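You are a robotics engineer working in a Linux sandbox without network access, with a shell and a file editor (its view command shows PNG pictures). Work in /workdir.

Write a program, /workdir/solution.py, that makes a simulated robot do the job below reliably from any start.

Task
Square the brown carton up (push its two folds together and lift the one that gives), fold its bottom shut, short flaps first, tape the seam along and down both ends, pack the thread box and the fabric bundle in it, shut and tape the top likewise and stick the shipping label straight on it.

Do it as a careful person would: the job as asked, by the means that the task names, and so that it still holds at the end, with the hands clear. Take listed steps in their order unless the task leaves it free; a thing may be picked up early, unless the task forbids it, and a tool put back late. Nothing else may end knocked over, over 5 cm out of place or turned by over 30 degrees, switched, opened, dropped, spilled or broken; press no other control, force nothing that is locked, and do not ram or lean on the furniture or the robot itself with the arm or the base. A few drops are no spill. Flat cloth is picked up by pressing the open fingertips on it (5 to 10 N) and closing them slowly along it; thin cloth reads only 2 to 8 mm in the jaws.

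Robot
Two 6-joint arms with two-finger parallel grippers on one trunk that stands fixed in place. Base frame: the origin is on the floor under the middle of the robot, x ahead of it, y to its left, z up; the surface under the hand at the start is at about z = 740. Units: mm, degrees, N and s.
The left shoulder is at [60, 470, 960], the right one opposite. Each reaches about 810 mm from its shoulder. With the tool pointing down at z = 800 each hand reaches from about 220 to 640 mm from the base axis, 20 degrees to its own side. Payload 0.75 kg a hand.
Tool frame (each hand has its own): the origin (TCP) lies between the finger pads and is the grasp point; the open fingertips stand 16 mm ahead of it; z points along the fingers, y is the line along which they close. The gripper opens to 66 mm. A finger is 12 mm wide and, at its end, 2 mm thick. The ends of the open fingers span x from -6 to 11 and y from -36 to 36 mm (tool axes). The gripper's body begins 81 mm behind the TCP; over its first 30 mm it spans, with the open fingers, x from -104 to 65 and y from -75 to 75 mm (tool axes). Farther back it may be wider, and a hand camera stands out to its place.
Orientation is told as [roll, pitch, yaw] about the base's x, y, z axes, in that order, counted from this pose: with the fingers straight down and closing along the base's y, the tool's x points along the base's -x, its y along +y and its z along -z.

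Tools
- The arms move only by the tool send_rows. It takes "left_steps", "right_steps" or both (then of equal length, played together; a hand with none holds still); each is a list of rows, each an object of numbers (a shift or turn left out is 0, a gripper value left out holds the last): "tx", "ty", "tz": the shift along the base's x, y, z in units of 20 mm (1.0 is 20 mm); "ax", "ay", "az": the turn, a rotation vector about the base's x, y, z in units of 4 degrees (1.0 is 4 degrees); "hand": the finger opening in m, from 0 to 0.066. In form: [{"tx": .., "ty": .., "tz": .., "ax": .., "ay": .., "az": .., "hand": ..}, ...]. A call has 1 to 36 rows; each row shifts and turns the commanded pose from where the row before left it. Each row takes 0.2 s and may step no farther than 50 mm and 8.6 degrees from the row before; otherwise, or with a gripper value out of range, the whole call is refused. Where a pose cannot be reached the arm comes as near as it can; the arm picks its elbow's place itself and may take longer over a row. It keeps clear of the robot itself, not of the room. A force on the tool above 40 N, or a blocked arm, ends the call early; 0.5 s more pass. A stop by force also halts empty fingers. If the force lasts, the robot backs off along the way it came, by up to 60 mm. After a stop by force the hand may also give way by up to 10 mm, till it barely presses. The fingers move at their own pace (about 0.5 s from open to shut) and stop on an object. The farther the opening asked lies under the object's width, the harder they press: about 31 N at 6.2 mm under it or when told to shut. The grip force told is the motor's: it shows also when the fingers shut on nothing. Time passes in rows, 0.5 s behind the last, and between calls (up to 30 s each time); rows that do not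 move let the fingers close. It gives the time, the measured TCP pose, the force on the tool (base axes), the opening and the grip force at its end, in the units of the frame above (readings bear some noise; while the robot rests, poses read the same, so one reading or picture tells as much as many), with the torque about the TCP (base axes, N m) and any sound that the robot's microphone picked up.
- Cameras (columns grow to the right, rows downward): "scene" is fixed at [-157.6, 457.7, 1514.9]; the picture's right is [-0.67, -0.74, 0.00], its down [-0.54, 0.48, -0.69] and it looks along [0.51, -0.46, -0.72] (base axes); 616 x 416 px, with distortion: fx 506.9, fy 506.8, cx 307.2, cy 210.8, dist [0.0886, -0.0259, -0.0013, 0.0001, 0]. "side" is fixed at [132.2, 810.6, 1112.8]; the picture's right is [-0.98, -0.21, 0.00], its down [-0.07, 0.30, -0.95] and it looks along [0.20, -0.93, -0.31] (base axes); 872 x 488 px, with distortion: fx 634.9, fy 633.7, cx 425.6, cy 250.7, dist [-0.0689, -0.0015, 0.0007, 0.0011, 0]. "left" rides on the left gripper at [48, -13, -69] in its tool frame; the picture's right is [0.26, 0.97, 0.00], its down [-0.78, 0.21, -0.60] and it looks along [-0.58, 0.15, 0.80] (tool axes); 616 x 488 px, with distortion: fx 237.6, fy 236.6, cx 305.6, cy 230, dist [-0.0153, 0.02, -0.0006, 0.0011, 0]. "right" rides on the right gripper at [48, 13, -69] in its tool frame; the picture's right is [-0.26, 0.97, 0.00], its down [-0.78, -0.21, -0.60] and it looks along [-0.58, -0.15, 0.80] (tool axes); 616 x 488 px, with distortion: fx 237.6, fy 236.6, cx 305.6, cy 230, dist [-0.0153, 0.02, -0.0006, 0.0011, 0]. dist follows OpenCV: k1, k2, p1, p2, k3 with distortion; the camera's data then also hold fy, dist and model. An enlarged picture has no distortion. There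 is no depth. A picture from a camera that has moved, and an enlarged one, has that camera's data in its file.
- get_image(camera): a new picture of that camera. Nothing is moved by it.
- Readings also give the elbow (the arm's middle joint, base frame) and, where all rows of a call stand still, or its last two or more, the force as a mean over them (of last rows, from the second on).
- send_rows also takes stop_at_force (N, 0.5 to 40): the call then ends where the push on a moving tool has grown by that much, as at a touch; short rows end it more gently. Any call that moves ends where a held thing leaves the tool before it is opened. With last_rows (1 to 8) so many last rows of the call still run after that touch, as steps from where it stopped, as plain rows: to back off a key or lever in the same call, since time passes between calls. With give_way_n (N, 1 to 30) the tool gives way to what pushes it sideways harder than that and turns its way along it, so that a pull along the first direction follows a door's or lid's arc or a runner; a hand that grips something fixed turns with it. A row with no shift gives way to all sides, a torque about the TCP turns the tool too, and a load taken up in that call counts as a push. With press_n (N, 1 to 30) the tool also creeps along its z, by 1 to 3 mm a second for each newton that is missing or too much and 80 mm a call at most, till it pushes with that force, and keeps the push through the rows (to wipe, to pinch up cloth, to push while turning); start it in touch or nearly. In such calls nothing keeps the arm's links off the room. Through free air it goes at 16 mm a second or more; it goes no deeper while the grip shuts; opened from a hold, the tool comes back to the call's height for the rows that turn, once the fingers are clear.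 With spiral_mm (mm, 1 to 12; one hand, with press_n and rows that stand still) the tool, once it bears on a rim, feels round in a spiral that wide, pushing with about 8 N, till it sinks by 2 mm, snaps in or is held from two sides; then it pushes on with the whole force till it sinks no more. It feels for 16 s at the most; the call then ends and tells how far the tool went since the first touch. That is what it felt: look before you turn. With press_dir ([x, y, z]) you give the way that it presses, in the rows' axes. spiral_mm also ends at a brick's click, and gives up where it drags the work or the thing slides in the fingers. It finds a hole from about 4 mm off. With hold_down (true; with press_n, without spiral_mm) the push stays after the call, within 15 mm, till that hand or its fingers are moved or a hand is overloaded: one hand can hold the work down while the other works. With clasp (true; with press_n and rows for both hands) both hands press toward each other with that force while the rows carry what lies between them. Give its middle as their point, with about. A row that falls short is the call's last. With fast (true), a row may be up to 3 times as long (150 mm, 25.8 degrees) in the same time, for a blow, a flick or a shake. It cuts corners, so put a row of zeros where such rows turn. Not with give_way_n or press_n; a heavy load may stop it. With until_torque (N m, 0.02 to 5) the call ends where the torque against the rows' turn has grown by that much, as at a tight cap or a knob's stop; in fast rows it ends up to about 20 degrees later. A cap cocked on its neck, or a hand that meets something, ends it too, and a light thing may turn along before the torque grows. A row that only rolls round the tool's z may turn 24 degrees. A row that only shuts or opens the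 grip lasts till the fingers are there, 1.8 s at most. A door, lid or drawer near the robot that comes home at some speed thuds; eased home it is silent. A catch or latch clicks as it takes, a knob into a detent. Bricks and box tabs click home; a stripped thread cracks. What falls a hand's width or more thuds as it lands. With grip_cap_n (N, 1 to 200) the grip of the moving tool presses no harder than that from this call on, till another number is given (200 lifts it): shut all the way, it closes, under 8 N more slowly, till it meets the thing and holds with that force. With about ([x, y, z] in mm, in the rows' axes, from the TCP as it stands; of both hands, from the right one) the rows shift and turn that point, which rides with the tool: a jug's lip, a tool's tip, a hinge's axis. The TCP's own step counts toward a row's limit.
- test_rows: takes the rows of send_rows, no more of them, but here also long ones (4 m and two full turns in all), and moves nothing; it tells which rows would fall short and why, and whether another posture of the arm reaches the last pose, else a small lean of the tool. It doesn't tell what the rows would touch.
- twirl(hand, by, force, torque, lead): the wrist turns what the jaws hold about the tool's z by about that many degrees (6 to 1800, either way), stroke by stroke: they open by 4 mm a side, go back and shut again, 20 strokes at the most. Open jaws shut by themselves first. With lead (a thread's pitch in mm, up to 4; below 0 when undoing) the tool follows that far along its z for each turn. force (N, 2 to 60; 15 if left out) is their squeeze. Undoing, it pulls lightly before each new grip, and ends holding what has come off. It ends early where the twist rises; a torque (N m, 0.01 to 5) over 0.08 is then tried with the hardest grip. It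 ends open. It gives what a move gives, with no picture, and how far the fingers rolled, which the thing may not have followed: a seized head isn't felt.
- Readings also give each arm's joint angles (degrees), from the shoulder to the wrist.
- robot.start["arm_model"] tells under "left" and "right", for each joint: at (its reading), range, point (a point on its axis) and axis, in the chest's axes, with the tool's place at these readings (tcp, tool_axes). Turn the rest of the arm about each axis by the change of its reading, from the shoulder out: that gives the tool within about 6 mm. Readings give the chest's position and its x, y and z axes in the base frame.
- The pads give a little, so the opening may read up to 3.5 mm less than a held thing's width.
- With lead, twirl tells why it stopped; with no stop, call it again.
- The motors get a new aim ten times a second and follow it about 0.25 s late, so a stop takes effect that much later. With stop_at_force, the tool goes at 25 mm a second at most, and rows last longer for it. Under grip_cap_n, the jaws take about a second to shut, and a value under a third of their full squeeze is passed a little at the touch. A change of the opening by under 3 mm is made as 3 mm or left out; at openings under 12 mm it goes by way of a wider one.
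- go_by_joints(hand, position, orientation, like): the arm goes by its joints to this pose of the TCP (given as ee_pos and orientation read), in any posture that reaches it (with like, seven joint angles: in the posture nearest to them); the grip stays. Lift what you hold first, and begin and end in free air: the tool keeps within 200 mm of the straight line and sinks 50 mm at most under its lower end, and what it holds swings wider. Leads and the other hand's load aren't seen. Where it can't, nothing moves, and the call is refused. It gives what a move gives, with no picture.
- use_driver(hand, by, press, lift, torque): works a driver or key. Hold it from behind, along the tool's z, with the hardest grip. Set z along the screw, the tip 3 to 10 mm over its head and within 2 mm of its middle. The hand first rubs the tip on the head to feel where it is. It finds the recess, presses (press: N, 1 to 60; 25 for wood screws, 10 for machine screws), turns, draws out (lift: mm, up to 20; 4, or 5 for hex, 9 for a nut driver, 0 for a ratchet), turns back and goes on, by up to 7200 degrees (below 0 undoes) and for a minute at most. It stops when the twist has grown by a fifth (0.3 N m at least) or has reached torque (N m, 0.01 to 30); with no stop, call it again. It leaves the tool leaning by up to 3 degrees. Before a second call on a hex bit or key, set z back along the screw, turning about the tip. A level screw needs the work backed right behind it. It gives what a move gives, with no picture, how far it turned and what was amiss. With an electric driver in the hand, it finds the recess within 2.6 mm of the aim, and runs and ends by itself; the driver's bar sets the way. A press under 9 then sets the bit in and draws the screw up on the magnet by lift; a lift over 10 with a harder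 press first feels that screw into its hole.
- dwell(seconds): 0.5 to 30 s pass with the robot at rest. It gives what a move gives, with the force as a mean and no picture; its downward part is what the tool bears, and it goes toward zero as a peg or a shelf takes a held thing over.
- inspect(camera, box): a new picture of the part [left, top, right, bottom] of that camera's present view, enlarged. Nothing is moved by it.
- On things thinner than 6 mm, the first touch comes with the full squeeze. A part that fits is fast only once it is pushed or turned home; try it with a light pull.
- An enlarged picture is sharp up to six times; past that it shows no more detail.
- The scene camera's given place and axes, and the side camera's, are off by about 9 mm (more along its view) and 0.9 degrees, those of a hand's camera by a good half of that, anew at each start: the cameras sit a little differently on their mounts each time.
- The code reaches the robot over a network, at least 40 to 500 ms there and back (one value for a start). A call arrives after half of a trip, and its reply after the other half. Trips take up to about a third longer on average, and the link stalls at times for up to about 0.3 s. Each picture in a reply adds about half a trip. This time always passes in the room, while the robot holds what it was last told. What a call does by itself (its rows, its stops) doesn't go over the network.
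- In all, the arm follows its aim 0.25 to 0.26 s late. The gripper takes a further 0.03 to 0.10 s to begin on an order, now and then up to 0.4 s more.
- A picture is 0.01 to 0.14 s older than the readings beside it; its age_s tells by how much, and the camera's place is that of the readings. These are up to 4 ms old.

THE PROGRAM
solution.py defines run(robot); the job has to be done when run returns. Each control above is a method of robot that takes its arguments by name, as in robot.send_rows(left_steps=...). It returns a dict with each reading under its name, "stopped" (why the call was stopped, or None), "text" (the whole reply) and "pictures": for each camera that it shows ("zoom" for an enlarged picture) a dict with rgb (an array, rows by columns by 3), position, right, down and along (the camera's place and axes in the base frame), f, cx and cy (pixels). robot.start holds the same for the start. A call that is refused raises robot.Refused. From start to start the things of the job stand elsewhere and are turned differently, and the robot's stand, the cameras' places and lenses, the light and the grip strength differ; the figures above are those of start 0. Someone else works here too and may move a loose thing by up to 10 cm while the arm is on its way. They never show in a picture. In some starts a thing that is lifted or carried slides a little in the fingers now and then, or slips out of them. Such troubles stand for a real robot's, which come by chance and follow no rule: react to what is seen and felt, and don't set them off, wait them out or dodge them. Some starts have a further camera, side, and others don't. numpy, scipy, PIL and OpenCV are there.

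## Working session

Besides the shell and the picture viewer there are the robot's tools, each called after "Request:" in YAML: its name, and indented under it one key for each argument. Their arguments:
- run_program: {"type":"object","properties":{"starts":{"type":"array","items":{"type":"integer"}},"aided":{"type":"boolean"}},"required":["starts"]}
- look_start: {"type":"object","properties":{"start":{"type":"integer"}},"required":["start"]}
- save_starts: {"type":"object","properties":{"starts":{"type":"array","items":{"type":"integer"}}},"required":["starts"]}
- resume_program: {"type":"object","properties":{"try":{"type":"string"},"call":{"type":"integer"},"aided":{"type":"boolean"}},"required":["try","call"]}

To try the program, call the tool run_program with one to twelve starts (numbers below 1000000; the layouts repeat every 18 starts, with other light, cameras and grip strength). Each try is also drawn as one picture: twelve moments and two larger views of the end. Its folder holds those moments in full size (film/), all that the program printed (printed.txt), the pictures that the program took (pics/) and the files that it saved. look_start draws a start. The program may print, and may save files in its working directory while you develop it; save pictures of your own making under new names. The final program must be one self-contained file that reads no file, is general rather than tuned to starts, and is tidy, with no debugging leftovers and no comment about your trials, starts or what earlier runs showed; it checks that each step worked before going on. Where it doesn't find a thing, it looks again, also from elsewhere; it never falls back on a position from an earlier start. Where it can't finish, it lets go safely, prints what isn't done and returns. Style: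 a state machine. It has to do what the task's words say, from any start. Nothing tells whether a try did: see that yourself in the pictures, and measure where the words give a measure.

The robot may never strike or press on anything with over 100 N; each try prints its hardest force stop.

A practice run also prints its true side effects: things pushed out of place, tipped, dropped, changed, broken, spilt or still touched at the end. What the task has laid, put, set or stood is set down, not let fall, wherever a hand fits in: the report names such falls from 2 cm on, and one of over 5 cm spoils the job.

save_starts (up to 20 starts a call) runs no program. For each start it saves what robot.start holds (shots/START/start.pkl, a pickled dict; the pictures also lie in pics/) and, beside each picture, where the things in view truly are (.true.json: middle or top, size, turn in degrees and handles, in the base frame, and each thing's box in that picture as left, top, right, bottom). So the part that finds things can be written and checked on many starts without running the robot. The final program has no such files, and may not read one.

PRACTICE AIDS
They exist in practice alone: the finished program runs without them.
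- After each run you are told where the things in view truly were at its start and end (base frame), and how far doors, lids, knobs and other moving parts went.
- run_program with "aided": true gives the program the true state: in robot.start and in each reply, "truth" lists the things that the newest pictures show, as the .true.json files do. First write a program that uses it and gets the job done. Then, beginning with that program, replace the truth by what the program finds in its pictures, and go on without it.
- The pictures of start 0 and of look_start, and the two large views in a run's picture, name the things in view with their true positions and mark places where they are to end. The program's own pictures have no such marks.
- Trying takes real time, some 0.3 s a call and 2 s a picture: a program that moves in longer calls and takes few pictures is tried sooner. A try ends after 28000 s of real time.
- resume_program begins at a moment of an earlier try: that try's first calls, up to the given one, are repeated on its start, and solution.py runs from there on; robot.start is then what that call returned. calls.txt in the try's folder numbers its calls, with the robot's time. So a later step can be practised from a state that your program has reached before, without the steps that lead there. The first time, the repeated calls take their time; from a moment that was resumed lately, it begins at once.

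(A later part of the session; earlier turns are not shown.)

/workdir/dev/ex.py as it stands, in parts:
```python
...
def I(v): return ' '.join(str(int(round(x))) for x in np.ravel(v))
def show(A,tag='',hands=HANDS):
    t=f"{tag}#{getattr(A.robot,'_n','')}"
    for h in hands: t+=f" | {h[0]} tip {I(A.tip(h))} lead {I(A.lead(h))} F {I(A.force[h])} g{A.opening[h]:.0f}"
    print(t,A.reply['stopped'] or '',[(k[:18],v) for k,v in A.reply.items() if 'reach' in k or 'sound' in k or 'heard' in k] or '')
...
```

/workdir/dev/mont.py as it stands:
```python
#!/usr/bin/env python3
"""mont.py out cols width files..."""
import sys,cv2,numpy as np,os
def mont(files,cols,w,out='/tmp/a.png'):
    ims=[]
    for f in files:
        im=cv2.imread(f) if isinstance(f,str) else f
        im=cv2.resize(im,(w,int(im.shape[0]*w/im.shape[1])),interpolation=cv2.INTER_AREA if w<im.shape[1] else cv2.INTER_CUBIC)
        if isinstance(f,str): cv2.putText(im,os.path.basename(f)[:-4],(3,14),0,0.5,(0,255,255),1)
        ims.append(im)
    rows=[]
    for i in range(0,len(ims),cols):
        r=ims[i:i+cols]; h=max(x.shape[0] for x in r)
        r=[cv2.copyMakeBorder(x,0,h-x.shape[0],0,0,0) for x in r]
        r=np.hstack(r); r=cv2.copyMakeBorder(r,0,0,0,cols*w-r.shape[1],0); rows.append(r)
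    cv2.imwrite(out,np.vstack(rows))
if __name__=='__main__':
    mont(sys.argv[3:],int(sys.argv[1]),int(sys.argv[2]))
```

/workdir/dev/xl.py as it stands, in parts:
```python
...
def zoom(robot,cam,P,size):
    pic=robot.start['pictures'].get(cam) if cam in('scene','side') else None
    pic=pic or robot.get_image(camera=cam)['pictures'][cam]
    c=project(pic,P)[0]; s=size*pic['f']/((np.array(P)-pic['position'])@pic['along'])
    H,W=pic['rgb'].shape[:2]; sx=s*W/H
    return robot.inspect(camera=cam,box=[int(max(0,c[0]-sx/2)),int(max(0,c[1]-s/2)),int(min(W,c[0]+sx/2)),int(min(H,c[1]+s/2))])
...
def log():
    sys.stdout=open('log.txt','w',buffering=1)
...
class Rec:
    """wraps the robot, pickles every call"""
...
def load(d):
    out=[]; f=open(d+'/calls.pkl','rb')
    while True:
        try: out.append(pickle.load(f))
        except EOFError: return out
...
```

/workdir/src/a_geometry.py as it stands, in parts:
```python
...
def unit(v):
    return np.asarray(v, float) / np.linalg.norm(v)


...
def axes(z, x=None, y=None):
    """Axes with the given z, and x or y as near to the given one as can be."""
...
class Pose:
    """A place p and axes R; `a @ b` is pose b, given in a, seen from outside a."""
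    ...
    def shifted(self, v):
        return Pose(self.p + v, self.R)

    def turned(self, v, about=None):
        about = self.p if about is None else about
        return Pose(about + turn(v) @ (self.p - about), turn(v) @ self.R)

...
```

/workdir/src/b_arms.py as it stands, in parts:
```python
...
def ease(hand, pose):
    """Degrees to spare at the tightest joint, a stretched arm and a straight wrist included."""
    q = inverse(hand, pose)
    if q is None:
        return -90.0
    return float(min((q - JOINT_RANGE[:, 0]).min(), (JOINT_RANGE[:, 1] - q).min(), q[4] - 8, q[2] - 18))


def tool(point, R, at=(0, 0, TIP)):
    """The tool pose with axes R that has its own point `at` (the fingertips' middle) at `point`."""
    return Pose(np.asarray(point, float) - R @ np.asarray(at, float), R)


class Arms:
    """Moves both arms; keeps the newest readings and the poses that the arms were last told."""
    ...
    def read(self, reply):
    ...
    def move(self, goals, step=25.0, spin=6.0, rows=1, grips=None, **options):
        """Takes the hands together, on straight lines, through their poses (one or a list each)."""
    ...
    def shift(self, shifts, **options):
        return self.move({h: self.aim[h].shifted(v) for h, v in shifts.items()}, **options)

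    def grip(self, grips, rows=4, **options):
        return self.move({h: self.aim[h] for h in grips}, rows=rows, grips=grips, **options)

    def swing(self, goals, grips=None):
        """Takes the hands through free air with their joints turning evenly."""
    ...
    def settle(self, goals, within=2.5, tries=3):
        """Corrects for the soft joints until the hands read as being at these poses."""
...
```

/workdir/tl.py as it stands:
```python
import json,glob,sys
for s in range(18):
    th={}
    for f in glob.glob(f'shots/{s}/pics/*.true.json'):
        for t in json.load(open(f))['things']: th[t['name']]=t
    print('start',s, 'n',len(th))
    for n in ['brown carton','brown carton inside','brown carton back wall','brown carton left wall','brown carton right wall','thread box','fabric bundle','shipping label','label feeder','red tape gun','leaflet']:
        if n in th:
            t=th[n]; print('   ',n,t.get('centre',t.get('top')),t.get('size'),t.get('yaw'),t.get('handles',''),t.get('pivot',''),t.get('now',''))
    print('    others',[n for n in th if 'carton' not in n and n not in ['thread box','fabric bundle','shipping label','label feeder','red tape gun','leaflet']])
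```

```bash
cd /workdir
cat >> dev/ex.py <<'E'
def lean(h,t,x): return axes((0,-SIDE[h]*sin(t),-cos(t)),x=x)
def tube(T):
    """carton pose from truth: x along long side (left wall +), y front->back, z to the top flaps; skew"""
    g=lambda n: vec(*T['brown carton'+n]['centre']) if 'brown carton'+n in T else None
    f,b,l,r=g(''),g(' back wall'),g(' left wall'),g(' right wall')
    c=(f+b)/2 if f is not None and b is not None else (l+r)/2
    y=unit(b-f) if f is not None and b is not None else None
    x=unit(l-r) if l is not None and r is not None else unit(l-c) if l is not None else unit(c-r)
    z=unit(np.cross(x,y)); return Pose(c,axes(z,x=x))
def tb(A,tag,cams=('scene','side')):
    T={}
    for c in cams:
        for t in A.robot.get_image(camera=c).get('truth',[]): T[t['name']]=t
    s=' '.join(''.join(w[0] for w in n.replace('back','k').split()[2:])+f"={t['now']:.0f}" for n,t in sorted(T.items()) if n.startswith('brown carton') and 'now' in t and (abs(t['now'])>1.5))
    try: B=tube(T); print('   T',tag,'c',I(B.p),'x',I(100*B.R[:,0]),'z',I(100*B.R[:,2]),s); T['B']=B
    except Exception as e: print('   T',tag,s,'nopose')
    return T
E
cat > solution.py <<'E'
exec(open('/workdir/dev/ex.py').read())
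def clasp(c,yaw,half,beta,az):
    out={}
    for h in HANDS:
        n=rz(yaw)@vec(0,-SIDE[h],0); d=rz(yaw)@ry(az)@vec(0,0,-1)
        out[h]=tool(c-n*half,axes(cos(beta)*n+sin(beta)*d,x=n),(9,0,TIP))
    return out
def carry(A,c,yaw,half,moves,az=0,beta=45,sq=10):
    g=clasp(c,yaw,half+35,beta,az)
    A.swing({h:p.shifted((0,0,90)) for h,p in g.items()},grips={'left':66,'right':66}); A.move(g); A.settle(g); show(A,'beside')
    n={h:rz(yaw)@vec(0,-SIDE[h],0) for h in HANDS}
    A.shift({h:n[h]*(35+sq) for h in HANDS},step=5); show(A,'clasped')
    B=Pose(c); rel={h:B.inv()@A.aim[h] for h in HANDS}
    print('ease',[[int(ease(h,m@rel[h])) for m in moves] for h in HANDS])
    k=len(moves)//2
    for part in(moves[:k],moves[k:]):
        ok=A.move({h:[m@rel[h] for m in part] for h in HANDS},step=12,spin=4); show(A,'carried'); tb(A,'',('side',))
        if not ok: return False
    A.shift({h:-moves[-1].R@n[h]*45 for h in HANDS},step=6); A.shift({h:(0,0,100) for h in HANDS}); return True
def run(robot):
    log(); robot=Rec(robot); A=Arms(robot)
    T=tb(A,'start'); X=347.; yB=-107
    Rt=lean('right',20,-EX); UP=(2.5,33,TIP)
    def vee(t): return tool(vec(X,yB-150*cos(t)-3.5*sin(t)+66*cos(20)+66*sin(20)*cos(t)/sin(t),747+150*sin(t)),Rt,UP)
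    p=vee(82); A.swing({'right':p.shifted((0,-15,60))}); A.move({'right':p.shifted((0,-12,14))}); A.settle({'right':p.shifted((0,-12,14))})
    A.move({'right':[vee(t).shifted((0,0,-b)) for t,b in[(82,14),(92,16),(105,12),(115,8),(125,6),(135,6),(143,6)]]},step=8); show(A,'143',['right']); T=tb(A,'',('side',))
    A.move({'right':[vee(t).shifted((0,-6,12)) for t in (130,120,110,100,90,80)]},step=12)
    A.shift({'right':(0,-40,50)},step=20); T=tb(A,'rest'); c=T['B'].p
    def m(s):
        a=90*s; p=c+(vec(410,0,0)-c)*s; p[2]=740+126.5*sin(a)+78.5*cos(a)+(12 if 0<s<1 else 0); return Pose(p,ry(a))
    moves=[Pose(c+(0,0,20))]+[m(s) for s in np.arange(1,12)/12]+[m(1).shifted((0,0,12)),m(1).shifted((0,0,-3))]
    if not carry(A,c,0,108.5,moves,az=-45): return
    tb(A,'stood')
E
```

```text
(no output)
```

Request:
resume_program:
  try: "025_start0"
  call: 38
  aided: true

```text
start 0: the program ran to its end; ended at 85 s after 24 calls; force stops 0; side effects: none; picture: runs/026_start0/film.png
truly, at the start (base frame, mm): brown carton middle [345.0, 10.0, 742.0], turned -90.0 degrees; thread box middle [261.0, 295.0, 762.0], turned -78.0 degrees; brown carton inside top [300.0, 10.0, 818.0], turned -90.0 degrees; fabric bundle middle [465.0, -490.0, 759.0], turned 2.0 degrees; shipping label middle [485.0, 275.0, 815.0], turned -90.0 degrees; label feeder middle [511.0, 275.0, 777.0], turned -90.0 degrees; brown carton back wall middle [345.0, -140.0, 751.0], turned to 178.0 degrees (shut 90.0, open 0.0); brown carton back bottom flap middle [256.0, -140.0, 751.0], turned to 0.0 degrees (shut 90.0, open 0.0); brown carton back top flap middle [434.0, -140.0, 751.0], turned to 0.0 degrees (shut 90.0, open 0.0); brown carton left top flap middle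 [430.0, 40.0, 748.0], turned to 0.0 degrees (shut 90.0, open 0.0); brown carton front bottom flap middle [256.0, 10.0, 742.0], turned to 0.0 degrees (shut 90.0, open 0.0); brown carton left wall middle [345.0, 40.0, 748.0], turned to 2.0 degrees (shut 90.0, open 0.0); brown carton front top flap middle [434.0, 10.0, 742.0], turned to 0.0 degrees (shut 90.0, open 0.0); brown carton left bottom flap middle [260.0, 40.0, 748.0], turned to 0.0 degrees (shut 90.0, open 0.0); red tape gun middle [374.0, -366.0, 769.0], turned 10.0 degrees; leaflet middle [704.0, -65.0, 873.0], turned -90.0 degrees
truly, at the end (base frame, mm): brown carton middle [333.0, 51.0, 742.0], turned -98.0 degrees; thread box middle [261.0, 295.0, 762.0], turned -78.0 degrees; fabric bundle middle [465.0, -490.0, 759.0], turned 2.0 degrees; shipping label middle [485.0, 275.0, 815.0], turned -90.0 degrees; brown carton left top flap middle [432.0, 139.0, 819.0], turned to -1.1 degrees (shut 90.0, open 0.0); brown carton back top flap middle [419.0, 26.0, 894.0], turned to 1.5 degrees (shut 90.0, open 0.0); brown carton left wall middle [348.0, 151.0, 819.0], turned to 85.4 degrees (shut 90.0, open 0.0); brown carton back wall middle [331.0, 39.0, 895.0], turned to 94.6 degrees (shut 90.0, open 0.0); brown carton right top flap middle [401.0, -73.0, 818.0], turned to 0.5 degrees (shut 90.0, open 0.0); brown carton right wall middle [317.0, -61.0, 818.0], turned to 85.4 degrees (shut 90.0, open 0.0); brown carton left bottom flap middle [264.0, 163.0, 819.0], turned to 0.0 degrees (shut 90.0, open 0.0); brown carton back bottom flap middle [244.0, 52.0, 895.0], turned to 0.0 degrees (shut 90.0, open 0.0); label feeder middle [511.0, 275.0, 777.0], turned -90.0 degrees; brown carton right bottom flap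 middle [233.0, -48.0, 818.0], turned to -0.0 degrees (shut 90.0, open 0.0); brown carton front top flap middle [421.0, 38.0, 742.0], turned to 0.9 degrees (shut 90.0, open 0.0); red tape gun middle [374.0, -366.0, 769.0], turned 10.0 degrees
truly, parts that move: brown carton back wall turns from 90 (shut) to 0 (open) degrees: 178 at the start, 45 to 178 on the way, 94.6 at the end; brown carton back bottom flap turns from 90 (shut) to 0 (open) degrees: 0 at the start, 0 to 0 on the way, 0 at the end; brown carton back top flap turns from 90 (shut) to 0 (open) degrees: 0 at the start, 0 to 1.6 on the way, 1.5 at the end; brown carton left top flap turns from 90 (shut) to 0 (open) degrees: 0 at the start, -1.1 to 0.8 on the way, -1.1 at the end; brown carton front bottom flap turns from 90 (shut) to 0 (open) degrees: 0 at the start, 0 to 0.3 on the way, 0.3 at the end; brown carton left wall turns from 90 (shut) to 0 (open) degrees: 2 at the start, 2 to 135 on the way, 85.4 at the end; brown carton front top flap turns from 90 (shut) to 0 (open) degrees: 0 at the start, 0 to 5.4 on the way, 0.9 at the end; brown carton left bottom flap turns from 90 (shut) to 0 (open) degrees: 0 at the start, 0 to 0 on the way, 0 at the end
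```

```bash
cd /workdir; cat runs/026*/log.txt; tail -3 runs/025*/calls.txt; tail -3 runs/026*/calls.txt
```

```text
   T start c 346 -12 818 x -3 100 0 z 100 3 0 kw=98 lw=82 rw=82
143#6 | r tip 349 7 841 lead 1 5 -21 F -10 -16 14 g66  
   T  c 346 52 796 x -2 100 -1 z 100 2 0 kw=45 lw=135
   T rest c 346 -10 818 x -2 100 0 z 100 2 0 kw=93 lw=87 rw=87
beside#15 | l tip 350 141 812 lead -1 -3 -9 F -4 5 5 g66 | r tip 351 -159 814 lead 5 4 -11 F -7 -4 6 g66  
clasped#16 | l tip 354 105 808 lead -5 -12 -5 F -4 12 5 g66 | r tip 356 -123 809 lead 0 13 -6 F -5 -13 6 g66  
ease [[0, 13, 13, 12, 17, 24, 32, 40, 46, 42, 38, 33, 28, 27], [8, 20, 18, 17, 20, 26, 33, 40, 45, 42, 38, 33, 28, 26]]
carried#17 | l tip 369 101 891 lead 0 -3 -7 F -10 8 1 g66 | r tip 370 -109 888 lead 4 4 -9 F -11 -7 1 g66  
   T  c 344 16 836 x 0 98 -18 z 100 0 0 kw=115 lw=65 rw=65
carried#19 | l tip 395 91 900 lead 0 12 -38 F -11 0 23 g64 | r tip 390 -105 862 lead 5 4 -8 F -10 -6 4 g66  
   T  c 339 26 843 x 14 96 -23 z 98 -16 -9 ktf=2 kw=127 ftf=5 lw=53 rw=53
   T stood c 332 45 818 x 14 99 0 z 99 -14 0 kw=95 lw=85 rw=85
38 51.3 s get_image
39 56.2 s send_rows
40 56.3 s get_image
60 84.5 s send_rows
61 84.6 s get_image
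62 84.7 s get_image
```

```bash
cd /workdir
sed -n 39,52p runs/026*/calls.txt | tr '\n' ';'
cat > solution.py <<'E'
exec(open('/workdir/dev/ex.py').read())
def run(robot):
    log(); robot=Rec(robot); A=Arms(robot)
    T=tb(A,'start'); c=T['B'].p
    R=axes((cos(30),0,-sin(30)),x=(0,0,-1))
    g={h:Pose(c+(-103,SIDE[h]*106.7,10),R) for h in HANDS}
    print([ease(h,g[h]) for h in HANDS])
    A.swing({h:p.shifted((-55,0,110)) for h,p in g.items()},grips={'left':44,'right':44})
    pre={h:p.shifted(-55*R[:,2]) for h,p in g.items()}; A.move(pre); A.settle(pre); show(A,'before')
    A.shift({h:55*R[:,2] for h in HANDS},step=10); A.settle(g); A.grip({'left':0,'right':0},rows=5); show(A,'pinched'); tb(A,'',('side',))
    B=Pose(c); rel={h:B.inv()@A.aim[h] for h in HANDS}
    def m(s):
        a=90*s; p=c+(vec(400,-15,0)-c)*s; p[2]=740+126.5*sin(a)+78.5*cos(a)+(14 if 0<s<1 else 0); return Pose(p,ry(a))
    moves=[Pose(c+(0,0,20))]+[m(s) for s in np.arange(1,12)/12]+[m(1).shifted((0,0,14)),m(1).shifted((0,0,0))]
    print('ease',[[int(ease(h,m@rel[h])) for m in moves] for h in HANDS])
    for part in(moves[:6],moves[6:-1],moves[-1:]):
        ok=A.move({h:[m@rel[h] for m in part] for h in HANDS},step=14,spin=4); show(A,'carried'); tb(A,'')
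        if not ok: return
    A.grip({'left':40,'right':40}); A.shift({h:(20,0,70) for h in HANDS}); T=tb(A,'stood'); c=T['B'].p
    if abs(T['B'].R[2,2])<0.98: return
    zh=c[2]+46.5
    def f(h,a,r=58): return tool((c[0],c[1]+SIDE[h]*(105-r*sin(a)+3.5*cos(a)),zh+r*cos(a)+3.5*sin(a)),lean(h,25,(0,-SIDE[h],0)),(6,0,TIP))
    g={h:f(h,0).shifted((0,SIDE[h]*25,0)) for h in HANDS}
    A.swing({h:p.shifted((0,0,70)) for h,p in g.items()},grips={'left':30,'right':30}); A.move(g); A.settle(g)
    for top in(90,120,140):
        A.move({h:[f(h,a) for a in np.arange(0 if top==90 else 50,top+1,10)] for h in HANDS},step=10); show(A,f'fold {top}'); tb(A,'')
        zoom(robot,'scene',c+(0,0,50),400)
        A.move({h:[f(h,a) for a in np.arange(top,20,-20)] for h in HANDS},step=14); tb(A,'rest')
E
```

```text
39 51.5 s get_image;40 51.6 s get_image;41 52.5 s send_rows;42 53.4 s send_rows;43 54.4 s send_rows;44 59.2 s send_rows;45 59.3 s get_image;46 62.8 s send_rows;47 64.2 s send_rows;48 64.3 s get_image;49 64.4 s get_image;50 68.1 s send_rows;51 69.5 s send_rows;52 70.4 s send_rows;
```

Request:
resume_program:
  try: "026_start0"
  call: 47
  aided: true

```text
start 0: the program ran to its end; ended at 82 s after 13 calls; force stops 0; side effects: none; picture: runs/027_start0/film.png
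truly, at the start (base frame, mm): brown carton middle [345.0, 10.0, 742.0], turned -90.0 degrees; thread box middle [261.0, 295.0, 762.0], turned -78.0 degrees; brown carton inside top [300.0, 10.0, 818.0], turned -90.0 degrees; fabric bundle middle [465.0, -490.0, 759.0], turned 2.0 degrees; shipping label middle [485.0, 275.0, 815.0], turned -90.0 degrees; label feeder middle [511.0, 275.0, 777.0], turned -90.0 degrees; brown carton back wall middle [345.0, -140.0, 751.0], turned to 178.0 degrees (shut 90.0, open 0.0); brown carton back bottom flap middle [256.0, -140.0, 751.0], turned to 0.0 degrees (shut 90.0, open 0.0); brown carton back top flap middle [434.0, -140.0, 751.0], turned to 0.0 degrees (shut 90.0, open 0.0); brown carton left top flap middle [430.0, 40.0, 748.0], turned to 0.0 degrees (shut 90.0, open 0.0); brown carton front bottom flap middle [256.0, 10.0, 742.0], turned to 0.0 degrees (shut 90.0, open 0.0); brown carton left wall middle [345.0, 40.0, 748.0], turned to 2.0 degrees (shut 90.0, open 0.0); brown carton front top flap middle [434.0, 10.0, 742.0], turned to 0.0 degrees (shut 90.0, open 0.0); brown carton left bottom flap middle [260.0, 40.0, 748.0], turned to 0.0 degrees (shut 90.0, open 0.0); red tape gun middle [374.0, -366.0, 769.0], turned 10.0 degrees; leaflet middle [704.0, -65.0, 873.0], turned -90.0 degrees
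truly, at the end (base frame, mm): brown carton middle [325.0, -16.0, 742.0], turned -83.0 degrees; thread box middle [261.0, 295.0, 762.0], turned -78.0 degrees; fabric bundle middle [465.0, -490.0, 759.0], turned 2.0 degrees; shipping label middle [485.0, 275.0, 815.0], turned -90.0 degrees; brown carton back bottom flap middle [240.0, -46.0, 894.0], turned to 0.2 degrees (shut 90.0, open 0.0); brown carton back wall middle [328.0, -36.0, 894.0], turned to 97.8 degrees (shut 90.0, open 0.0); brown carton right bottom flap middle [255.0, -142.0, 818.0], turned to -0.1 degrees (shut 90.0, open 0.0); brown carton left wall middle [314.0, 80.0, 818.0], turned to 82.2 degrees (shut 90.0, open 0.0); brown carton left bottom flap middle [230.0, 70.0, 818.0], turned to 0.7 degrees (shut 90.0, open 0.0); brown carton right wall middle [339.0, -132.0, 818.0], turned to 82.2 degrees (shut 90.0, open 0.0); brown carton back top flap middle [416.0, -25.0, 894.0], turned to 0.1 degrees (shut 90.0, open 0.0); brown carton left top flap middle [398.0, 90.0, 818.0], turned to 0.0 degrees (shut 90.0, open 0.0); brown carton right top flap middle [424.0, -122.0, 818.0], turned to 0.0 degrees (shut 90.0, open 0.0); brown carton front bottom flap middle [237.0, -27.0, 742.0], turned to 0.8 degrees (shut 90.0, open 0.0); brown carton front top flap middle [414.0, -5.0, 742.0], turned to 0.9 degrees (shut 90.0, open 0.0); red tape gun middle [374.0, -366.0, 769.0], turned 10.0 degrees
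truly, parts that move: brown carton back wall turns from 90 (shut) to 0 (open) degrees: 178 at the start, 45 to 178 on the way, 97.8 at the end; brown carton back bottom flap turns from 90 (shut) to 0 (open) degrees: 0 at the start, 0 to 0.2 on the way, 0.2 at the end; brown carton back top flap turns from 90 (shut) to 0 (open) degrees: 0 at the start, 0 to 0.1 on the way, 0.1 at the end; brown carton left top flap turns from 90 (shut) to 0 (open) degrees: 0 at the start, 0 to 0 on the way, 0 at the end; brown carton front bottom flap turns from 90 (shut) to 0 (open) degrees: 0 at the start, 0 to 0.8 on the way, 0.8 at the end; brown carton left wall turns from 90 (shut) to 0 (open) degrees: 2 at the start, 2 to 135 on the way, 82.2 at the end; brown carton front top flap turns from 90 (shut) to 0 (open) degrees: 0 at the start, 0 to 0.9 on the way, 0.9 at the end; brown carton left bottom flap turns from 90 (shut) to 0 (open) degrees: 0 at the start, -0.7 to 0.7 on the way, 0.7 at the end
```

```bash
cd /workdir; cat runs/027*/log.txt
```

```text
   T start c 346 -10 818 x -2 100 0 z 100 2 0 kw=93 lw=87 rw=87
[31.684264270656286, 28.948647197263085]
before#6 | l tip 210 97 848 lead -3 -3 -7 F 2 7 3 g44 | r tip 209 -115 846 lead 2 5 -11 F 1 -6 1 g44  
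pinched#9 | l tip 220 96 842 lead 0 0 0 F -2 4 4 g2 | r tip 219 -114 841 lead -1 0 0 F -1 -4 2 g0  
   T  c 345 -8 818 x -1 100 0 z 100 1 0 kw=93 lw=87 rw=87
ease [[37, 48, 55, 56, 58, 54, 47, 40, 31, 21, 7, -90, -90, -90], [35, 46, 55, 55, 57, 55, 49, 41, 33, 23, 12, -90, -90, -90]]
carried#11 | l tip 283 92 978 lead 0 0 0 F 0 1 1 g0 | r tip 279 -116 978 lead 0 0 0 F -1 -1 -1 g0 stopped in row 16 (left hand): the held thing left the tool; the commanded pose is now the measured one 
   T  c 326 -26 818 x -12 99 0 z 99 12 0 kw=98 lw=82 rw=82
```

```bash
cd /workdir; python3 - <<'E'
import sys; sys.path.insert(0,'dev')
from xl import *
for i,(n,k,o) in enumerate(load('runs/027_start0')):
    if n=='send_rows': print(i,len(k.get('left_steps',[])),o['left_ee_pos'],o['right_ee_pos'],o['stopped'],[(a,b) for a,b in o.items() if 'reach' in a or 'clear' in a],o['left_ft_force'])
print(load('runs/027_start0')[7][2]['text'][:900])
E
python3 dev/mont.py 2 600 $(ls runs/027_start0/pics/*side.png | tail -2)
```

```text
3 20 [190.9, 100.6, 943.9] [187.5, -118.4, 950.5] None [] [1.8, 10.4, 1.3]
4 4 [196.4, 97.1, 866.4] [193.3, -118.2, 870.4] None [] [-1.6, -1.5, 4.9]
5 2 [197.4, 100.2, 853.0] [195.7, -120.8, 854.6] None [] [1.2, 8.2, 4.2]
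6 2 [195.7, 97.1, 855.6] [194.9, -114.7, 854.1] None [] [1.6, 7.0, 3.0]
7 6 [205.5, 96.4, 850.4] [204.2, -113.6, 849.5] None [('left hand out of reach, approached as far as the arm can', "row 2 (row 2: the arm would meet the robot's body; short by 5.0 mm and 0.0 degrees)"), ('right hand out of reach, approached as far as the arm can', "row 2 (row 2: the arm would meet the robot's body; short by 7.0 mm and 0.0 degrees)")] [-0.4, 3.5, 4.5]
8 2 [205.6, 96.4, 850.2] [204.4, -113.6, 849.3] None [('left hand out of reach, approached as far as the arm can', "row 1 (row 1: the arm would meet the robot's body; short by 21.0 mm and 0.0 degrees)"), ('right hand out of reach, approached as far as the arm can', "row 1 (row 1: the arm would meet the robot's body; short by 22.0 mm and 0.0 degrees)")] [-1.8, 3.7, 5.1]
9 5 [205.9, 96.4, 849.9] [205.2, -113.5, 849.1] None [] [-1.9, 4.3, 3.9]
11 16 [276.8, 91.4, 993.0] [273.1, -115.6, 992.4] stopped in row 16 (left hand): the held thing left the tool; the commanded pose is now the measured one [] [0.4, 0.6, 1.3]
t: 73.8
left_ee_pos: [205.5, 96.4, 850.4]
left_orientation: [0.1, -60.0, -0.2]
left_ft_force: [-0.4, 3.5, 4.5]
left_ft_torque: [0.14, -0.19, 0.26]
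left_grip_width: 43.9
left_grasp_force: 0.2
left_joint angles: [94.2, 29.1, 0.0, 114.9, -68.3, 68.3, 140.8]
left_elbow: [44.9, 273.0, 1193.0]
left hand out of reach, approached as far as the arm can: row 2 (row 2: the arm would meet the robot's body; short by 5.0 mm and 0.0 degrees)
right_ee_pos: [204.2, -113.6, 849.5]
right_orientation: [-0.4, -59.9, 0.4]
right_ft_force: [-0.9, -3.6, 4.5]
right_ft_torque: [-0.12, -0.13, -0.23]
right_grip_width: 43.9
right_grasp_force: 0.1
right_joint angles: [94.6, 27.4, 0.0, 118.8, -68.7, 67.8, 143.0]
right_elbow: [45.2, -279.9, 1199.0]
right hand out of reach, approached as far as the arm can: row 2 (row 2: the arm would meet the robot's body; short by 7.0 mm and 0.0 degrees)
left joints allow a turn about 
```

View /tmp/a.png

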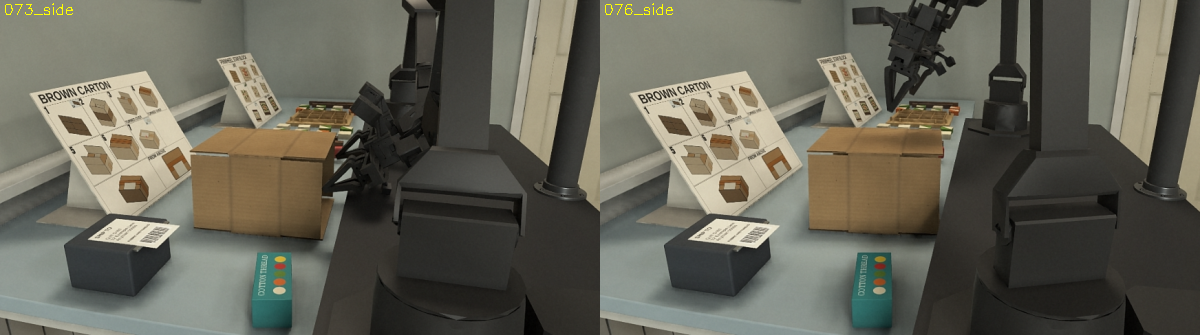

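```bash
cd /workdir; python3 tl.py | cut -c1-230; python3 dev/mont.py 4 400 shots/{1,2,3,4,5,6,7,8,9,10,11,12}/pics/000_scene.png
```

```text
start 0 n 16
    brown carton [345.0, 10.0, 742.0] [210.0, 101.0, 4.0] -90.0   
    brown carton inside [300.0, 10.0, 818.0] [198.0, 138.0] -90.0   
    brown carton back wall [345.0, -140.0, 751.0] None None  [345.0, -245.0, 749.0] 178.0
    brown carton left wall [345.0, 40.0, 748.0] None None  [345.0, -35.0, 749.0] 2.0
    thread box [261.0, 295.0, 762.0] [125.0, 52.0, 44.0] -78.0   
    fabric bundle [465.0, -490.0, 759.0] [130.0, 54.0, 38.0] 2.0   
    shipping label [485.0, 275.0, 815.0] [76.0, 114.0, 0.0] -90.0   
    label feeder [511.0, 275.0, 777.0] [120.0, 118.0, 75.0] -90.0   
    red tape gun [374.0, -366.0, 769.0] [307.0, 125.0, 58.0] 10.0 [[285.0, -399.0, 769.0]]  
    leaflet [704.0, -65.0, 873.0] [420.0, 193.0, 265.0] -90.0   
    others []
start 1 n 12
    brown carton [485.0, -9.0, 742.0] [210.0, 101.0, 4.0] -106.0   
    brown carton inside [442.0, 4.0, 818.0] [198.0, 138.0] -106.0   
    brown carton back wall [443.0, -153.0, 751.0] None None  [413.0, -253.0, 749.0] 178.0
    brown carton left wall [494.0, 20.0, 748.0] None None  [472.0, -52.0, 749.0] 2.0
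    thread box [454.0, 324.0, 762.0] [125.0, 52.0, 44.0] 162.0   
    fabric bundle [552.0, -442.0, 759.0] [130.0, 54.0, 38.0] -10.0   
    shipping label [647.0, 343.0, 815.0] [76.0, 114.0, 0.0] -94.0   
    others []
start 2 n 16
    brown carton [448.0, 53.0, 742.0] [210.0, 101.0, 4.0] -91.0   
    brown carton inside [404.0, 53.0, 818.0] [198.0, 138.0] -91.0   
    brown carton back wall [447.0, -97.0, 751.0] None None  [446.0, -202.0, 749.0] 178.0
    brown carton left wall [449.0, 83.0, 748.0] None None  [448.0, 8.0, 749.0] 2.0
    brown carton right wall [447.0, -127.0, 744.0] None None  [447.0, -52.0, 743.0] 2.0
    thread box [337.0, 265.0, 762.0] [125.0, 52.0, 44.0] -45.0   
    fabric bundle [489.0, -447.0, 759.0] [130.0, 54.0, 38.0] 2.0   
    shipping label [485.0, 263.0, 815.0] [76.0, 114.0, 0.0] -56.0   
    label feeder [507.0, 278.0, 777.0] [120.0, 118.0, 75.0] -56.0   
    others []
start 3 n 16
    brown carton [362.0, -12.0, 742.0] [210.0, 101.0, 4.0] -86.0   
    brown carton inside [318.0, -15.0, 818.0] [198.0, 138.0] -86.0   
    brown carton back wall [372.0, -162.0, 751.0] None None  [378.0, -266.0, 749.0] 178.0
    brown carton left wall [360.0, 18.0, 748.0] None None  [365.0, -57.0, 749.0] 2.0
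    thread box [416.0, 289.0, 762.0] [125.0, 52.0, 44.0] -97.0   
    fabric bundle [650.0, -484.0, 759.0] [130.0, 54.0, 38.0] 5.0   
    shipping label [605.0, 284.0, 815.0] [76.0, 114.0, 0.0] -114.0   
    red tape gun [473.0, -332.0, 769.0] [307.0, 125.0, 58.0] -14.0 [[379.0, -325.0, 769.0]]  
    others []
start 4 n 16
    brown carton [479.0, -21.0, 742.0] [210.0, 101.0, 4.0] -91.0   
    brown carton inside [434.0, -19.0, 818.0] [198.0, 138.0] -91.0   
    brown carton back wall [475.0, -170.0, 751.0] None None  [473.0, -275.0, 749.0] 178.0
    brown carton left wall [480.0, 10.0, 748.0] None None  [478.0, -65.0, 749.0] 2.0
    thread box [401.0, 275.0, 762.0] [125.0, 52.0, 44.0] -87.0   
    fabric bundle [572.0, -504.0, 759.0] [130.0, 54.0, 38.0] 0.0   
    shipping label [614.0, 278.0, 815.0] [76.0, 114.0, 0.0] -100.0   
    label feeder [639.0, 274.0, 777.0] [120.0, 118.0, 75.0] -100.0   
    red tape gun [452.0, -366.0, 769.0] [307.0, 125.0, 58.0] 9.0 [[362.0, -398.0, 769.0]]  
    others []
start 5 n 16
    brown carton [397.0, 39.0, 742.0] [210.0, 101.0, 4.0] -74.0   
    brown carton inside [354.0, 27.0, 818.0] [198.0, 138.0] -74.0   
    brown carton back wall [437.0, -106.0, 751.0] None None  [465.0, -207.0, 749.0] 178.0
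    brown carton left wall [389.0, 68.0, 748.0] None None  [409.0, -4.0, 749.0] 2.0
    brown carton right wall [445.0, -135.0, 744.0] None None  [425.0, -62.0, 743.0] 2.0
    thread box [403.0, 295.0, 762.0] [125.0, 52.0, 44.0] -28.0   
    fabric bundle [568.0, -511.0, 759.0] [130.0, 54.0, 38.0] -1.0   
    shipping label [677.0, 245.0, 815.0] [76.0, 114.0, 0.0] -60.0   
    red tape gun [453.0, -343.0, 769.0] [307.0, 125.0, 58.0] 15.0 [[367.0, -384.0, 769.0]]  
    others []
start 6 n 16
    brown carton [474.0, 30.0, 742.0] [210.0, 101.0, 4.0] -80.0   
    brown carton inside [430.0, 22.0, 818.0] [198.0, 138.0] -80.0   
    brown carton back wall [501.0, -118.0, 751.0] None None  [519.0, -221.0, 749.0] 178.0
    brown carton left wall [469.0, 59.0, 748.0] None None  [482.0, -14.0, 749.0] 2.0
    brown carton right wall [506.0, -148.0, 744.0] None None  [493.0, -74.0, 743.0] 2.0
    thread box [564.0, 232.0, 762.0] [125.0, 52.0, 44.0] -7.0   
    fabric bundle [538.0, -492.0, 759.0] [130.0, 54.0, 38.0] 11.0   
    shipping label [690.0, 297.0, 815.0] [76.0, 114.0, 0.0] -93.0   
    others []
start 7 n 15
    brown carton [472.0, 78.0, 742.0] [210.0, 101.0, 4.0] -89.0   
    brown carton inside [427.0, 77.0, 818.0] [198.0, 138.0] -89.0   
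    brown carton back wall [474.0, -72.0, 751.0] None None  [476.0, -177.0, 749.0] 178.0
    brown carton left wall [471.0, 108.0, 748.0] None None  [473.0, 33.0, 749.0] 2.0
    brown carton right wall [475.0, -103.0, 744.0] None None  [474.0, -27.0, 743.0] 2.0
    thread box [398.0, 299.0, 762.0] [125.0, 52.0, 44.0] -66.0   
    fabric bundle [520.0, -457.0, 759.0] [130.0, 54.0, 38.0] -173.0   
    shipping label [639.0, 310.0, 815.0] [76.0, 114.0, 0.0] -102.0   
    label feeder [664.0, 305.0, 777.0] [120.0, 118.0, 75.0] -102.0   
    others []
start 8 n 16
    brown carton [445.0, 10.0, 742.0] [210.0, 101.0, 4.0] -90.0   
    brown carton inside [400.0, 10.0, 818.0] [198.0, 138.0] -90.0   
    brown carton back wall [445.0, -140.0, 751.0] None None  [445.0, -245.0, 749.0] 178.0
    brown carton left wall [445.0, 40.0, 748.0] None None  [445.0, -35.0, 749.0] 2.0
    brown carton right wall [445.0, -170.0, 744.0] None None  [445.0, -95.0, 743.0] 2.0
    thread box [351.0, 240.0, 762.0] [125.0, 52.0, 44.0] 161.0   
    fabric bundle [565.0, -490.0, 759.0] [130.0, 54.0, 38.0] 2.0   
    shipping label [585.0, 275.0, 815.0] [76.0, 114.0, 0.0] -90.0   
    red tape gun [474.0, -366.0, 769.0] [307.0, 125.0, 58.0] 10.0 [[385.0, -399.0, 769.0]]  
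    others []
start 9 n 16
    brown carton [390.0, 3.0, 742.0] [210.0, 101.0, 4.0] -111.0   
    brown carton inside [348.0, 19.0, 818.0] [198.0, 138.0] -111.0   
    brown carton back wall [337.0, -137.0, 751.0] None None  [300.0, -236.0, 749.0] 178.0
    brown carton left wall [401.0, 31.0, 748.0] None None  [374.0, -39.0, 749.0] 2.0
    thread box [341.0, 289.0, 762.0] [125.0, 52.0, 44.0] -83.0   
    fabric bundle [465.0, -490.0, 759.0] [130.0, 54.0, 38.0] 2.0   
    shipping label [485.0, 275.0, 815.0] [76.0, 114.0, 0.0] -90.0   
    label feeder [511.0, 275.0, 777.0] [120.0, 118.0, 75.0] -90.0   
    red tape gun [374.0, -366.0, 769.0] [307.0, 125.0, 58.0] 10.0 [[285.0, -399.0, 769.0]]  
    others []
start 10 n 15
    brown carton [445.0, 10.0, 742.0] [210.0, 101.0, 4.0] -90.0   
    brown carton inside [400.0, 10.0, 818.0] [198.0, 138.0] -90.0   
    brown carton back wall [445.0, -140.0, 751.0] None None  [445.0, -245.0, 749.0] 178.0
    brown carton left wall [445.0, 40.0, 748.0] None None  [445.0, -35.0, 749.0] 2.0
    thread box [379.0, 229.0, 762.0] [125.0, 52.0, 44.0] 172.0   
    fabric bundle [565.0, -490.0, 759.0] [130.0, 54.0, 38.0] 2.0   
    shipping label [585.0, 275.0, 815.0] [76.0, 114.0, 0.0] -90.0   
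    label feeder [611.0, 275.0, 777.0] [120.0, 118.0, 75.0] -90.0   
    red tape gun [474.0, -366.0, 769.0] [307.0, 125.0, 58.0] 10.0 [[385.0, -399.0, 769.0]]  
    others []
start 11 n 16
    brown carton inside [473.0, 73.0, 818.0] [198.0, 138.0] -173.0   
    brown carton back wall [329.0, 11.0, 751.0] None None  [225.0, -1.0, 749.0] 178.0
    brown carton left wall [508.0, 32.0, 748.0] None None  [433.0, 24.0, 749.0] 2.0
    thread box [363.0, 278.0, 762.0] [125.0, 52.0, 44.0] -160.0   
    fabric bundle [465.0, -490.0, 759.0] [130.0, 54.0, 38.0] 2.0   
    shipping label [485.0, 275.0, 815.0] [76.0, 114.0, 0.0] -90.0   
    label feeder [511.0, 275.0, 777.0] [120.0, 118.0, 75.0] -90.0   
    red tape gun [374.0, -366.0, 769.0] [307.0, 125.0, 58.0] 10.0 [[285.0, -399.0, 769.0]]  
    others []
start 12 n 16
    brown carton [411.0, 19.0, 742.0] [210.0, 101.0, 4.0] -87.0   
    brown carton inside [366.0, 17.0, 818.0] [198.0, 138.0] -87.0   
    brown carton back wall [418.0, -130.0, 751.0] None None  [423.0, -235.0, 749.0] 178.0
    brown carton left wall [409.0, 49.0, 748.0] None None  [413.0, -26.0, 749.0] 2.0
    brown carton right wall [419.0, -161.0, 744.0] None None  [416.0, -86.0, 743.0] 2.0
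    thread box [359.0, 307.0, 762.0] [125.0, 52.0, 44.0] -58.0   
    fabric bundle [584.0, -406.0, 759.0] [130.0, 54.0, 38.0] -94.0   
    shipping label [485.0, 275.0, 815.0] [76.0, 114.0, 0.0] -90.0   
    label feeder [511.0, 275.0, 777.0] [120.0, 118.0, 75.0] -90.0   
    others []
start 13 n 16
    brown carton [445.0, 40.0, 742.0] [210.0, 101.0, 4.0] -90.0   
    brown carton inside [400.0, 40.0, 818.0] [198.0, 138.0] -90.0   
    brown carton back wall [444.0, -110.0, 751.0] None None  [444.0, -215.0, 749.0] 178.0
    brown carton left wall [445.0, 70.0, 748.0] None None  [445.0, -5.0, 749.0] 2.0
    brown carton right wall [444.0, -140.0, 744.0] None None  [444.0, -65.0, 743.0] 2.0
    thread box [456.0, 277.0, 762.0] [125.0, 52.0, 44.0] -112.0   
    fabric bundle [491.0, -500.0, 759.0] [130.0, 54.0, 38.0] -10.0   
    shipping label [684.0, 237.0, 815.0] [76.0, 114.0, 0.0] -88.0   
    others []
start 14 n 15
    brown carton [379.0, 52.0, 742.0] [210.0, 101.0, 4.0] -75.0   
    brown carton inside [335.0, 40.0, 818.0] [198.0, 138.0] -75.0   
    brown carton back wall [417.0, -93.0, 751.0] None None  [444.0, -195.0, 749.0] 178.0
    brown carton left wall [371.0, 81.0, 748.0] None None  [390.0, 8.0, 749.0] 2.0
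    thread box [523.0, 310.0, 762.0] [125.0, 52.0, 44.0] -128.0   
    fabric bundle [493.0, -507.0, 759.0] [130.0, 54.0, 38.0] 6.0   
    shipping label [662.0, 246.0, 815.0] [76.0, 114.0, 0.0] -72.0   
    label feeder [687.0, 254.0, 777.0] [120.0, 118.0, 75.0] -72.0   
    red tape gun [470.0, -341.0, 769.0] [307.0, 125.0, 58.0] 11.0 [[381.0, -376.0, 769.0]]  
    others []
start 15 n 16
    brown carton [432.0, 51.0, 742.0] [210.0, 101.0, 4.0] -117.0   
    brown carton inside [392.0, 71.0, 818.0] [198.0, 138.0] -117.0   
    brown carton back wall [364.0, -83.0, 751.0] None None  [317.0, -177.0, 749.0] 178.0
    brown carton left wall [445.0, 78.0, 748.0] None None  [411.0, 11.0, 749.0] 2.0
    brown carton right wall [351.0, -110.0, 744.0] None None  [385.0, -43.0, 743.0] 2.0
    thread box [324.0, 261.0, 762.0] [125.0, 52.0, 44.0] -130.0   
    fabric bundle [543.0, -447.0, 759.0] [130.0, 54.0, 38.0] 0.0   
    shipping label [607.0, 291.0, 815.0] [76.0, 114.0, 0.0] -71.0   
    others []
start 16 n 14
    brown carton [395.0, 10.0, 742.0] [210.0, 101.0, 4.0] -90.0   
    brown carton inside [350.0, 10.0, 818.0] [198.0, 138.0] -90.0   
    brown carton back wall [395.0, -140.0, 751.0] None None  [395.0, -245.0, 749.0] 178.0
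    brown carton left wall [395.0, 40.0, 748.0] None None  [395.0, -35.0, 749.0] 2.0
    thread box [334.0, 281.0, 762.0] [125.0, 52.0, 44.0] -111.0   
    fabric bundle [534.0, -509.0, 759.0] [130.0, 54.0, 38.0] 7.0   
    shipping label [535.0, 275.0, 815.0] [76.0, 114.0, 0.0] -90.0   
    red tape gun [424.0, -366.0, 769.0] [307.0, 125.0, 58.0] 10.0 [[335.0, -399.0, 769.0]]  
    others []
start 17 n 16
    brown carton [445.0, 10.0, 742.0] [210.0, 101.0, 4.0] -90.0   
    brown carton inside [400.0, 10.0, 818.0] [198.0, 138.0] -90.0   
    brown carton back wall [445.0, -140.0, 751.0] None None  [445.0, -245.0, 749.0] 178.0
    brown carton left wall [445.0, 40.0, 748.0] None None  [445.0, -35.0, 749.0] 2.0
    brown carton right wall [445.0, -170.0, 744.0] None None  [445.0, -95.0, 743.0] 2.0
    thread box [356.0, 289.0, 762.0] [125.0, 52.0, 44.0] 165.0   
    fabric bundle [565.0, -490.0, 759.0] [130.0, 54.0, 38.0] 2.0   
    shipping label [585.0, 275.0, 815.0] [76.0, 114.0, 0.0] -90.0   
    label feeder [611.0, 275.0, 777.0] [120.0, 118.0, 75.0] -90.0   
    others []
```

View /tmp/a.png

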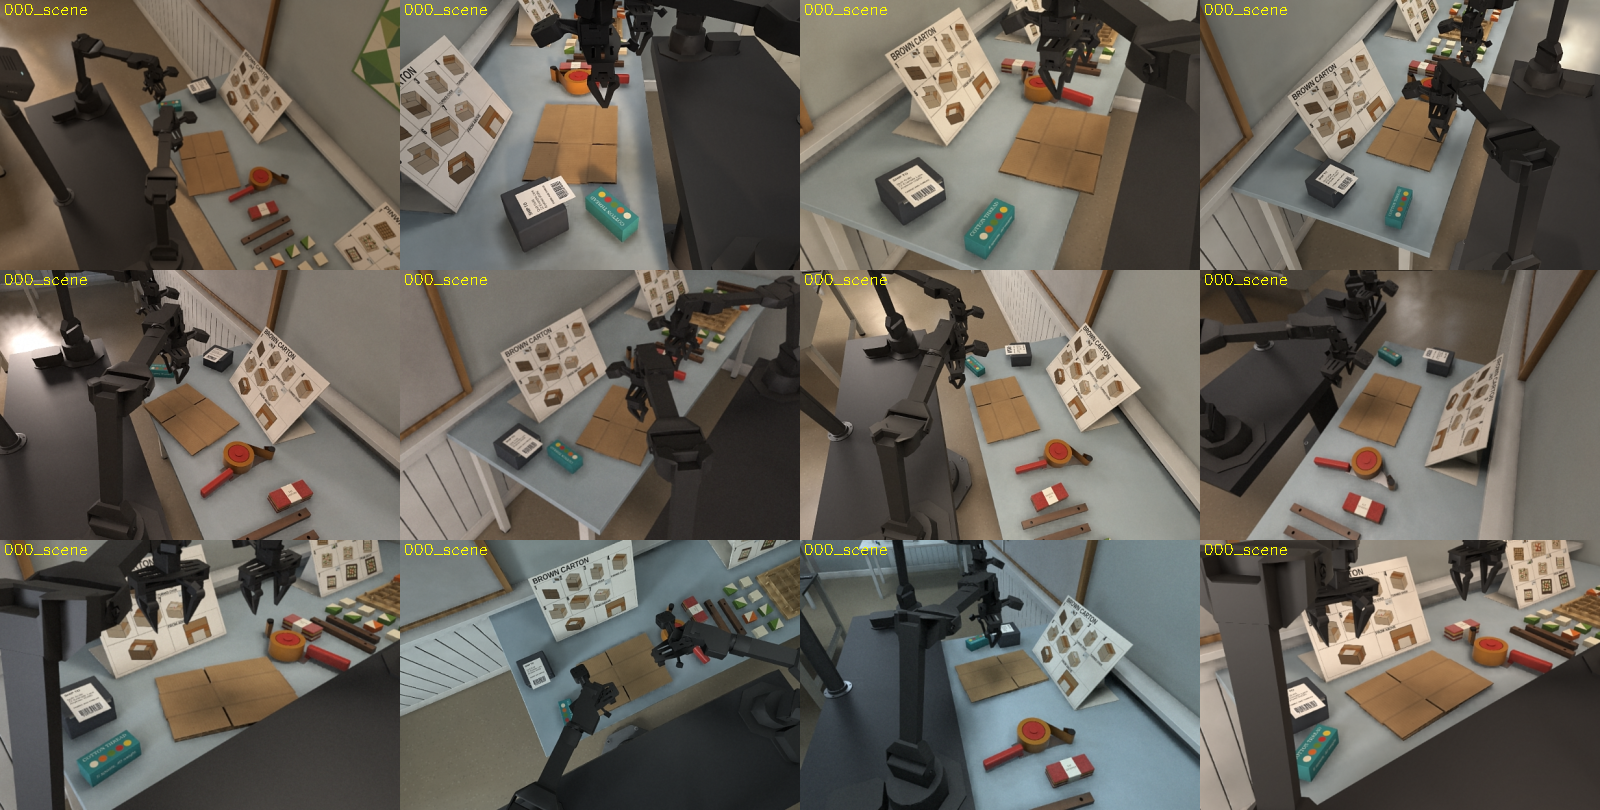

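```bash
cd /workdir
cat > solution.py <<'E'
exec(open('/workdir/dev/ex.py').read())
def run(robot):
    log(); robot=Rec(robot); A=Arms(robot)
    T=tb(A,'start'); c=T['B'].p
    R=axes((cos(30),0,-sin(30)),x=(0,0,-1))
    g={h:Pose(c+(-103,SIDE[h]*106.7,39),R).turned((0,0,-SIDE[h]*12),c+(-46,SIDE[h]*105,0)) for h in HANDS}
    print([ease(h,g[h]) for h in HANDS])
    A.swing({h:p.shifted((-55,0,110)) for h,p in g.items()},grips={'left':50,'right':50})
    pre={h:p.shifted(-55*R[:,2]-(0,SIDE[h]*6,0)) for h,p in g.items()}; A.move(pre); A.settle(pre); show(A,'before')
    if not A.shift({h:55*R[:,2] for h in HANDS},step=10): return show(A)
    A.settle(g); A.grip({'left':0,'right':0},rows=5); show(A,'pinched'); tb(A,'',('side',))
    B=Pose(c); rel={h:B.inv()@A.aim[h] for h in HANDS}
    def m(s):
        a=90*s; p=c+(vec(340,-15,0)-c)*s; p[2]=740+126.5*sin(a)+78.5*cos(a)+(14 if 0<s<1 else 0); return Pose(p,ry(a))
    moves=[Pose(c+(0,0,20))]+[m(s) for s in np.arange(1,12)/12]+[m(1).shifted((0,0,14)),m(1).shifted((0,0,0))]
    print('ease',[[int(ease(h,m@rel[h])) for m in moves] for h in HANDS])
    for part in(moves[:6],moves[6:-1],moves[-1:]):
        ok=A.move({h:[m@rel[h] for m in part] for h in HANDS},step=14,spin=4); show(A,'carried'); tb(A,'')
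        if not ok: return
    A.grip({'left':40,'right':40}); A.shift({h:(0,SIDE[h]*10,45) for h in HANDS}); T=tb(A,'stood'); c=T['B'].p
    if abs(T['B'].R[2,2])<0.98: return
    zh=c[2]+46.5
    def f(h,a,r=58): return tool((c[0],c[1]+SIDE[h]*(105-r*sin(a)+3.5*cos(a)),zh+r*cos(a)+3.5*sin(a)),lean(h,25,(0,-SIDE[h],0)),(6,0,TIP))
    g={h:f(h,0).shifted((0,SIDE[h]*35,0)) for h in HANDS}
    A.swing({h:p.shifted((0,0,70)) for h,p in g.items()},grips={'left':30,'right':30}); A.move(g); A.settle(g)
    for top in(90,120,140):
        A.move({h:[f(h,a) for a in np.arange(0 if top==90 else 50,top+1,10)] for h in HANDS},step=10); show(A,f'fold {top}'); tb(A,'')
        zoom(robot,'scene',c+(0,0,50),400)
        A.move({h:[f(h,a) for a in np.arange(top,20,-20)] for h in HANDS},step=14); tb(A,'rest')
E
```

```text
(no output)
```

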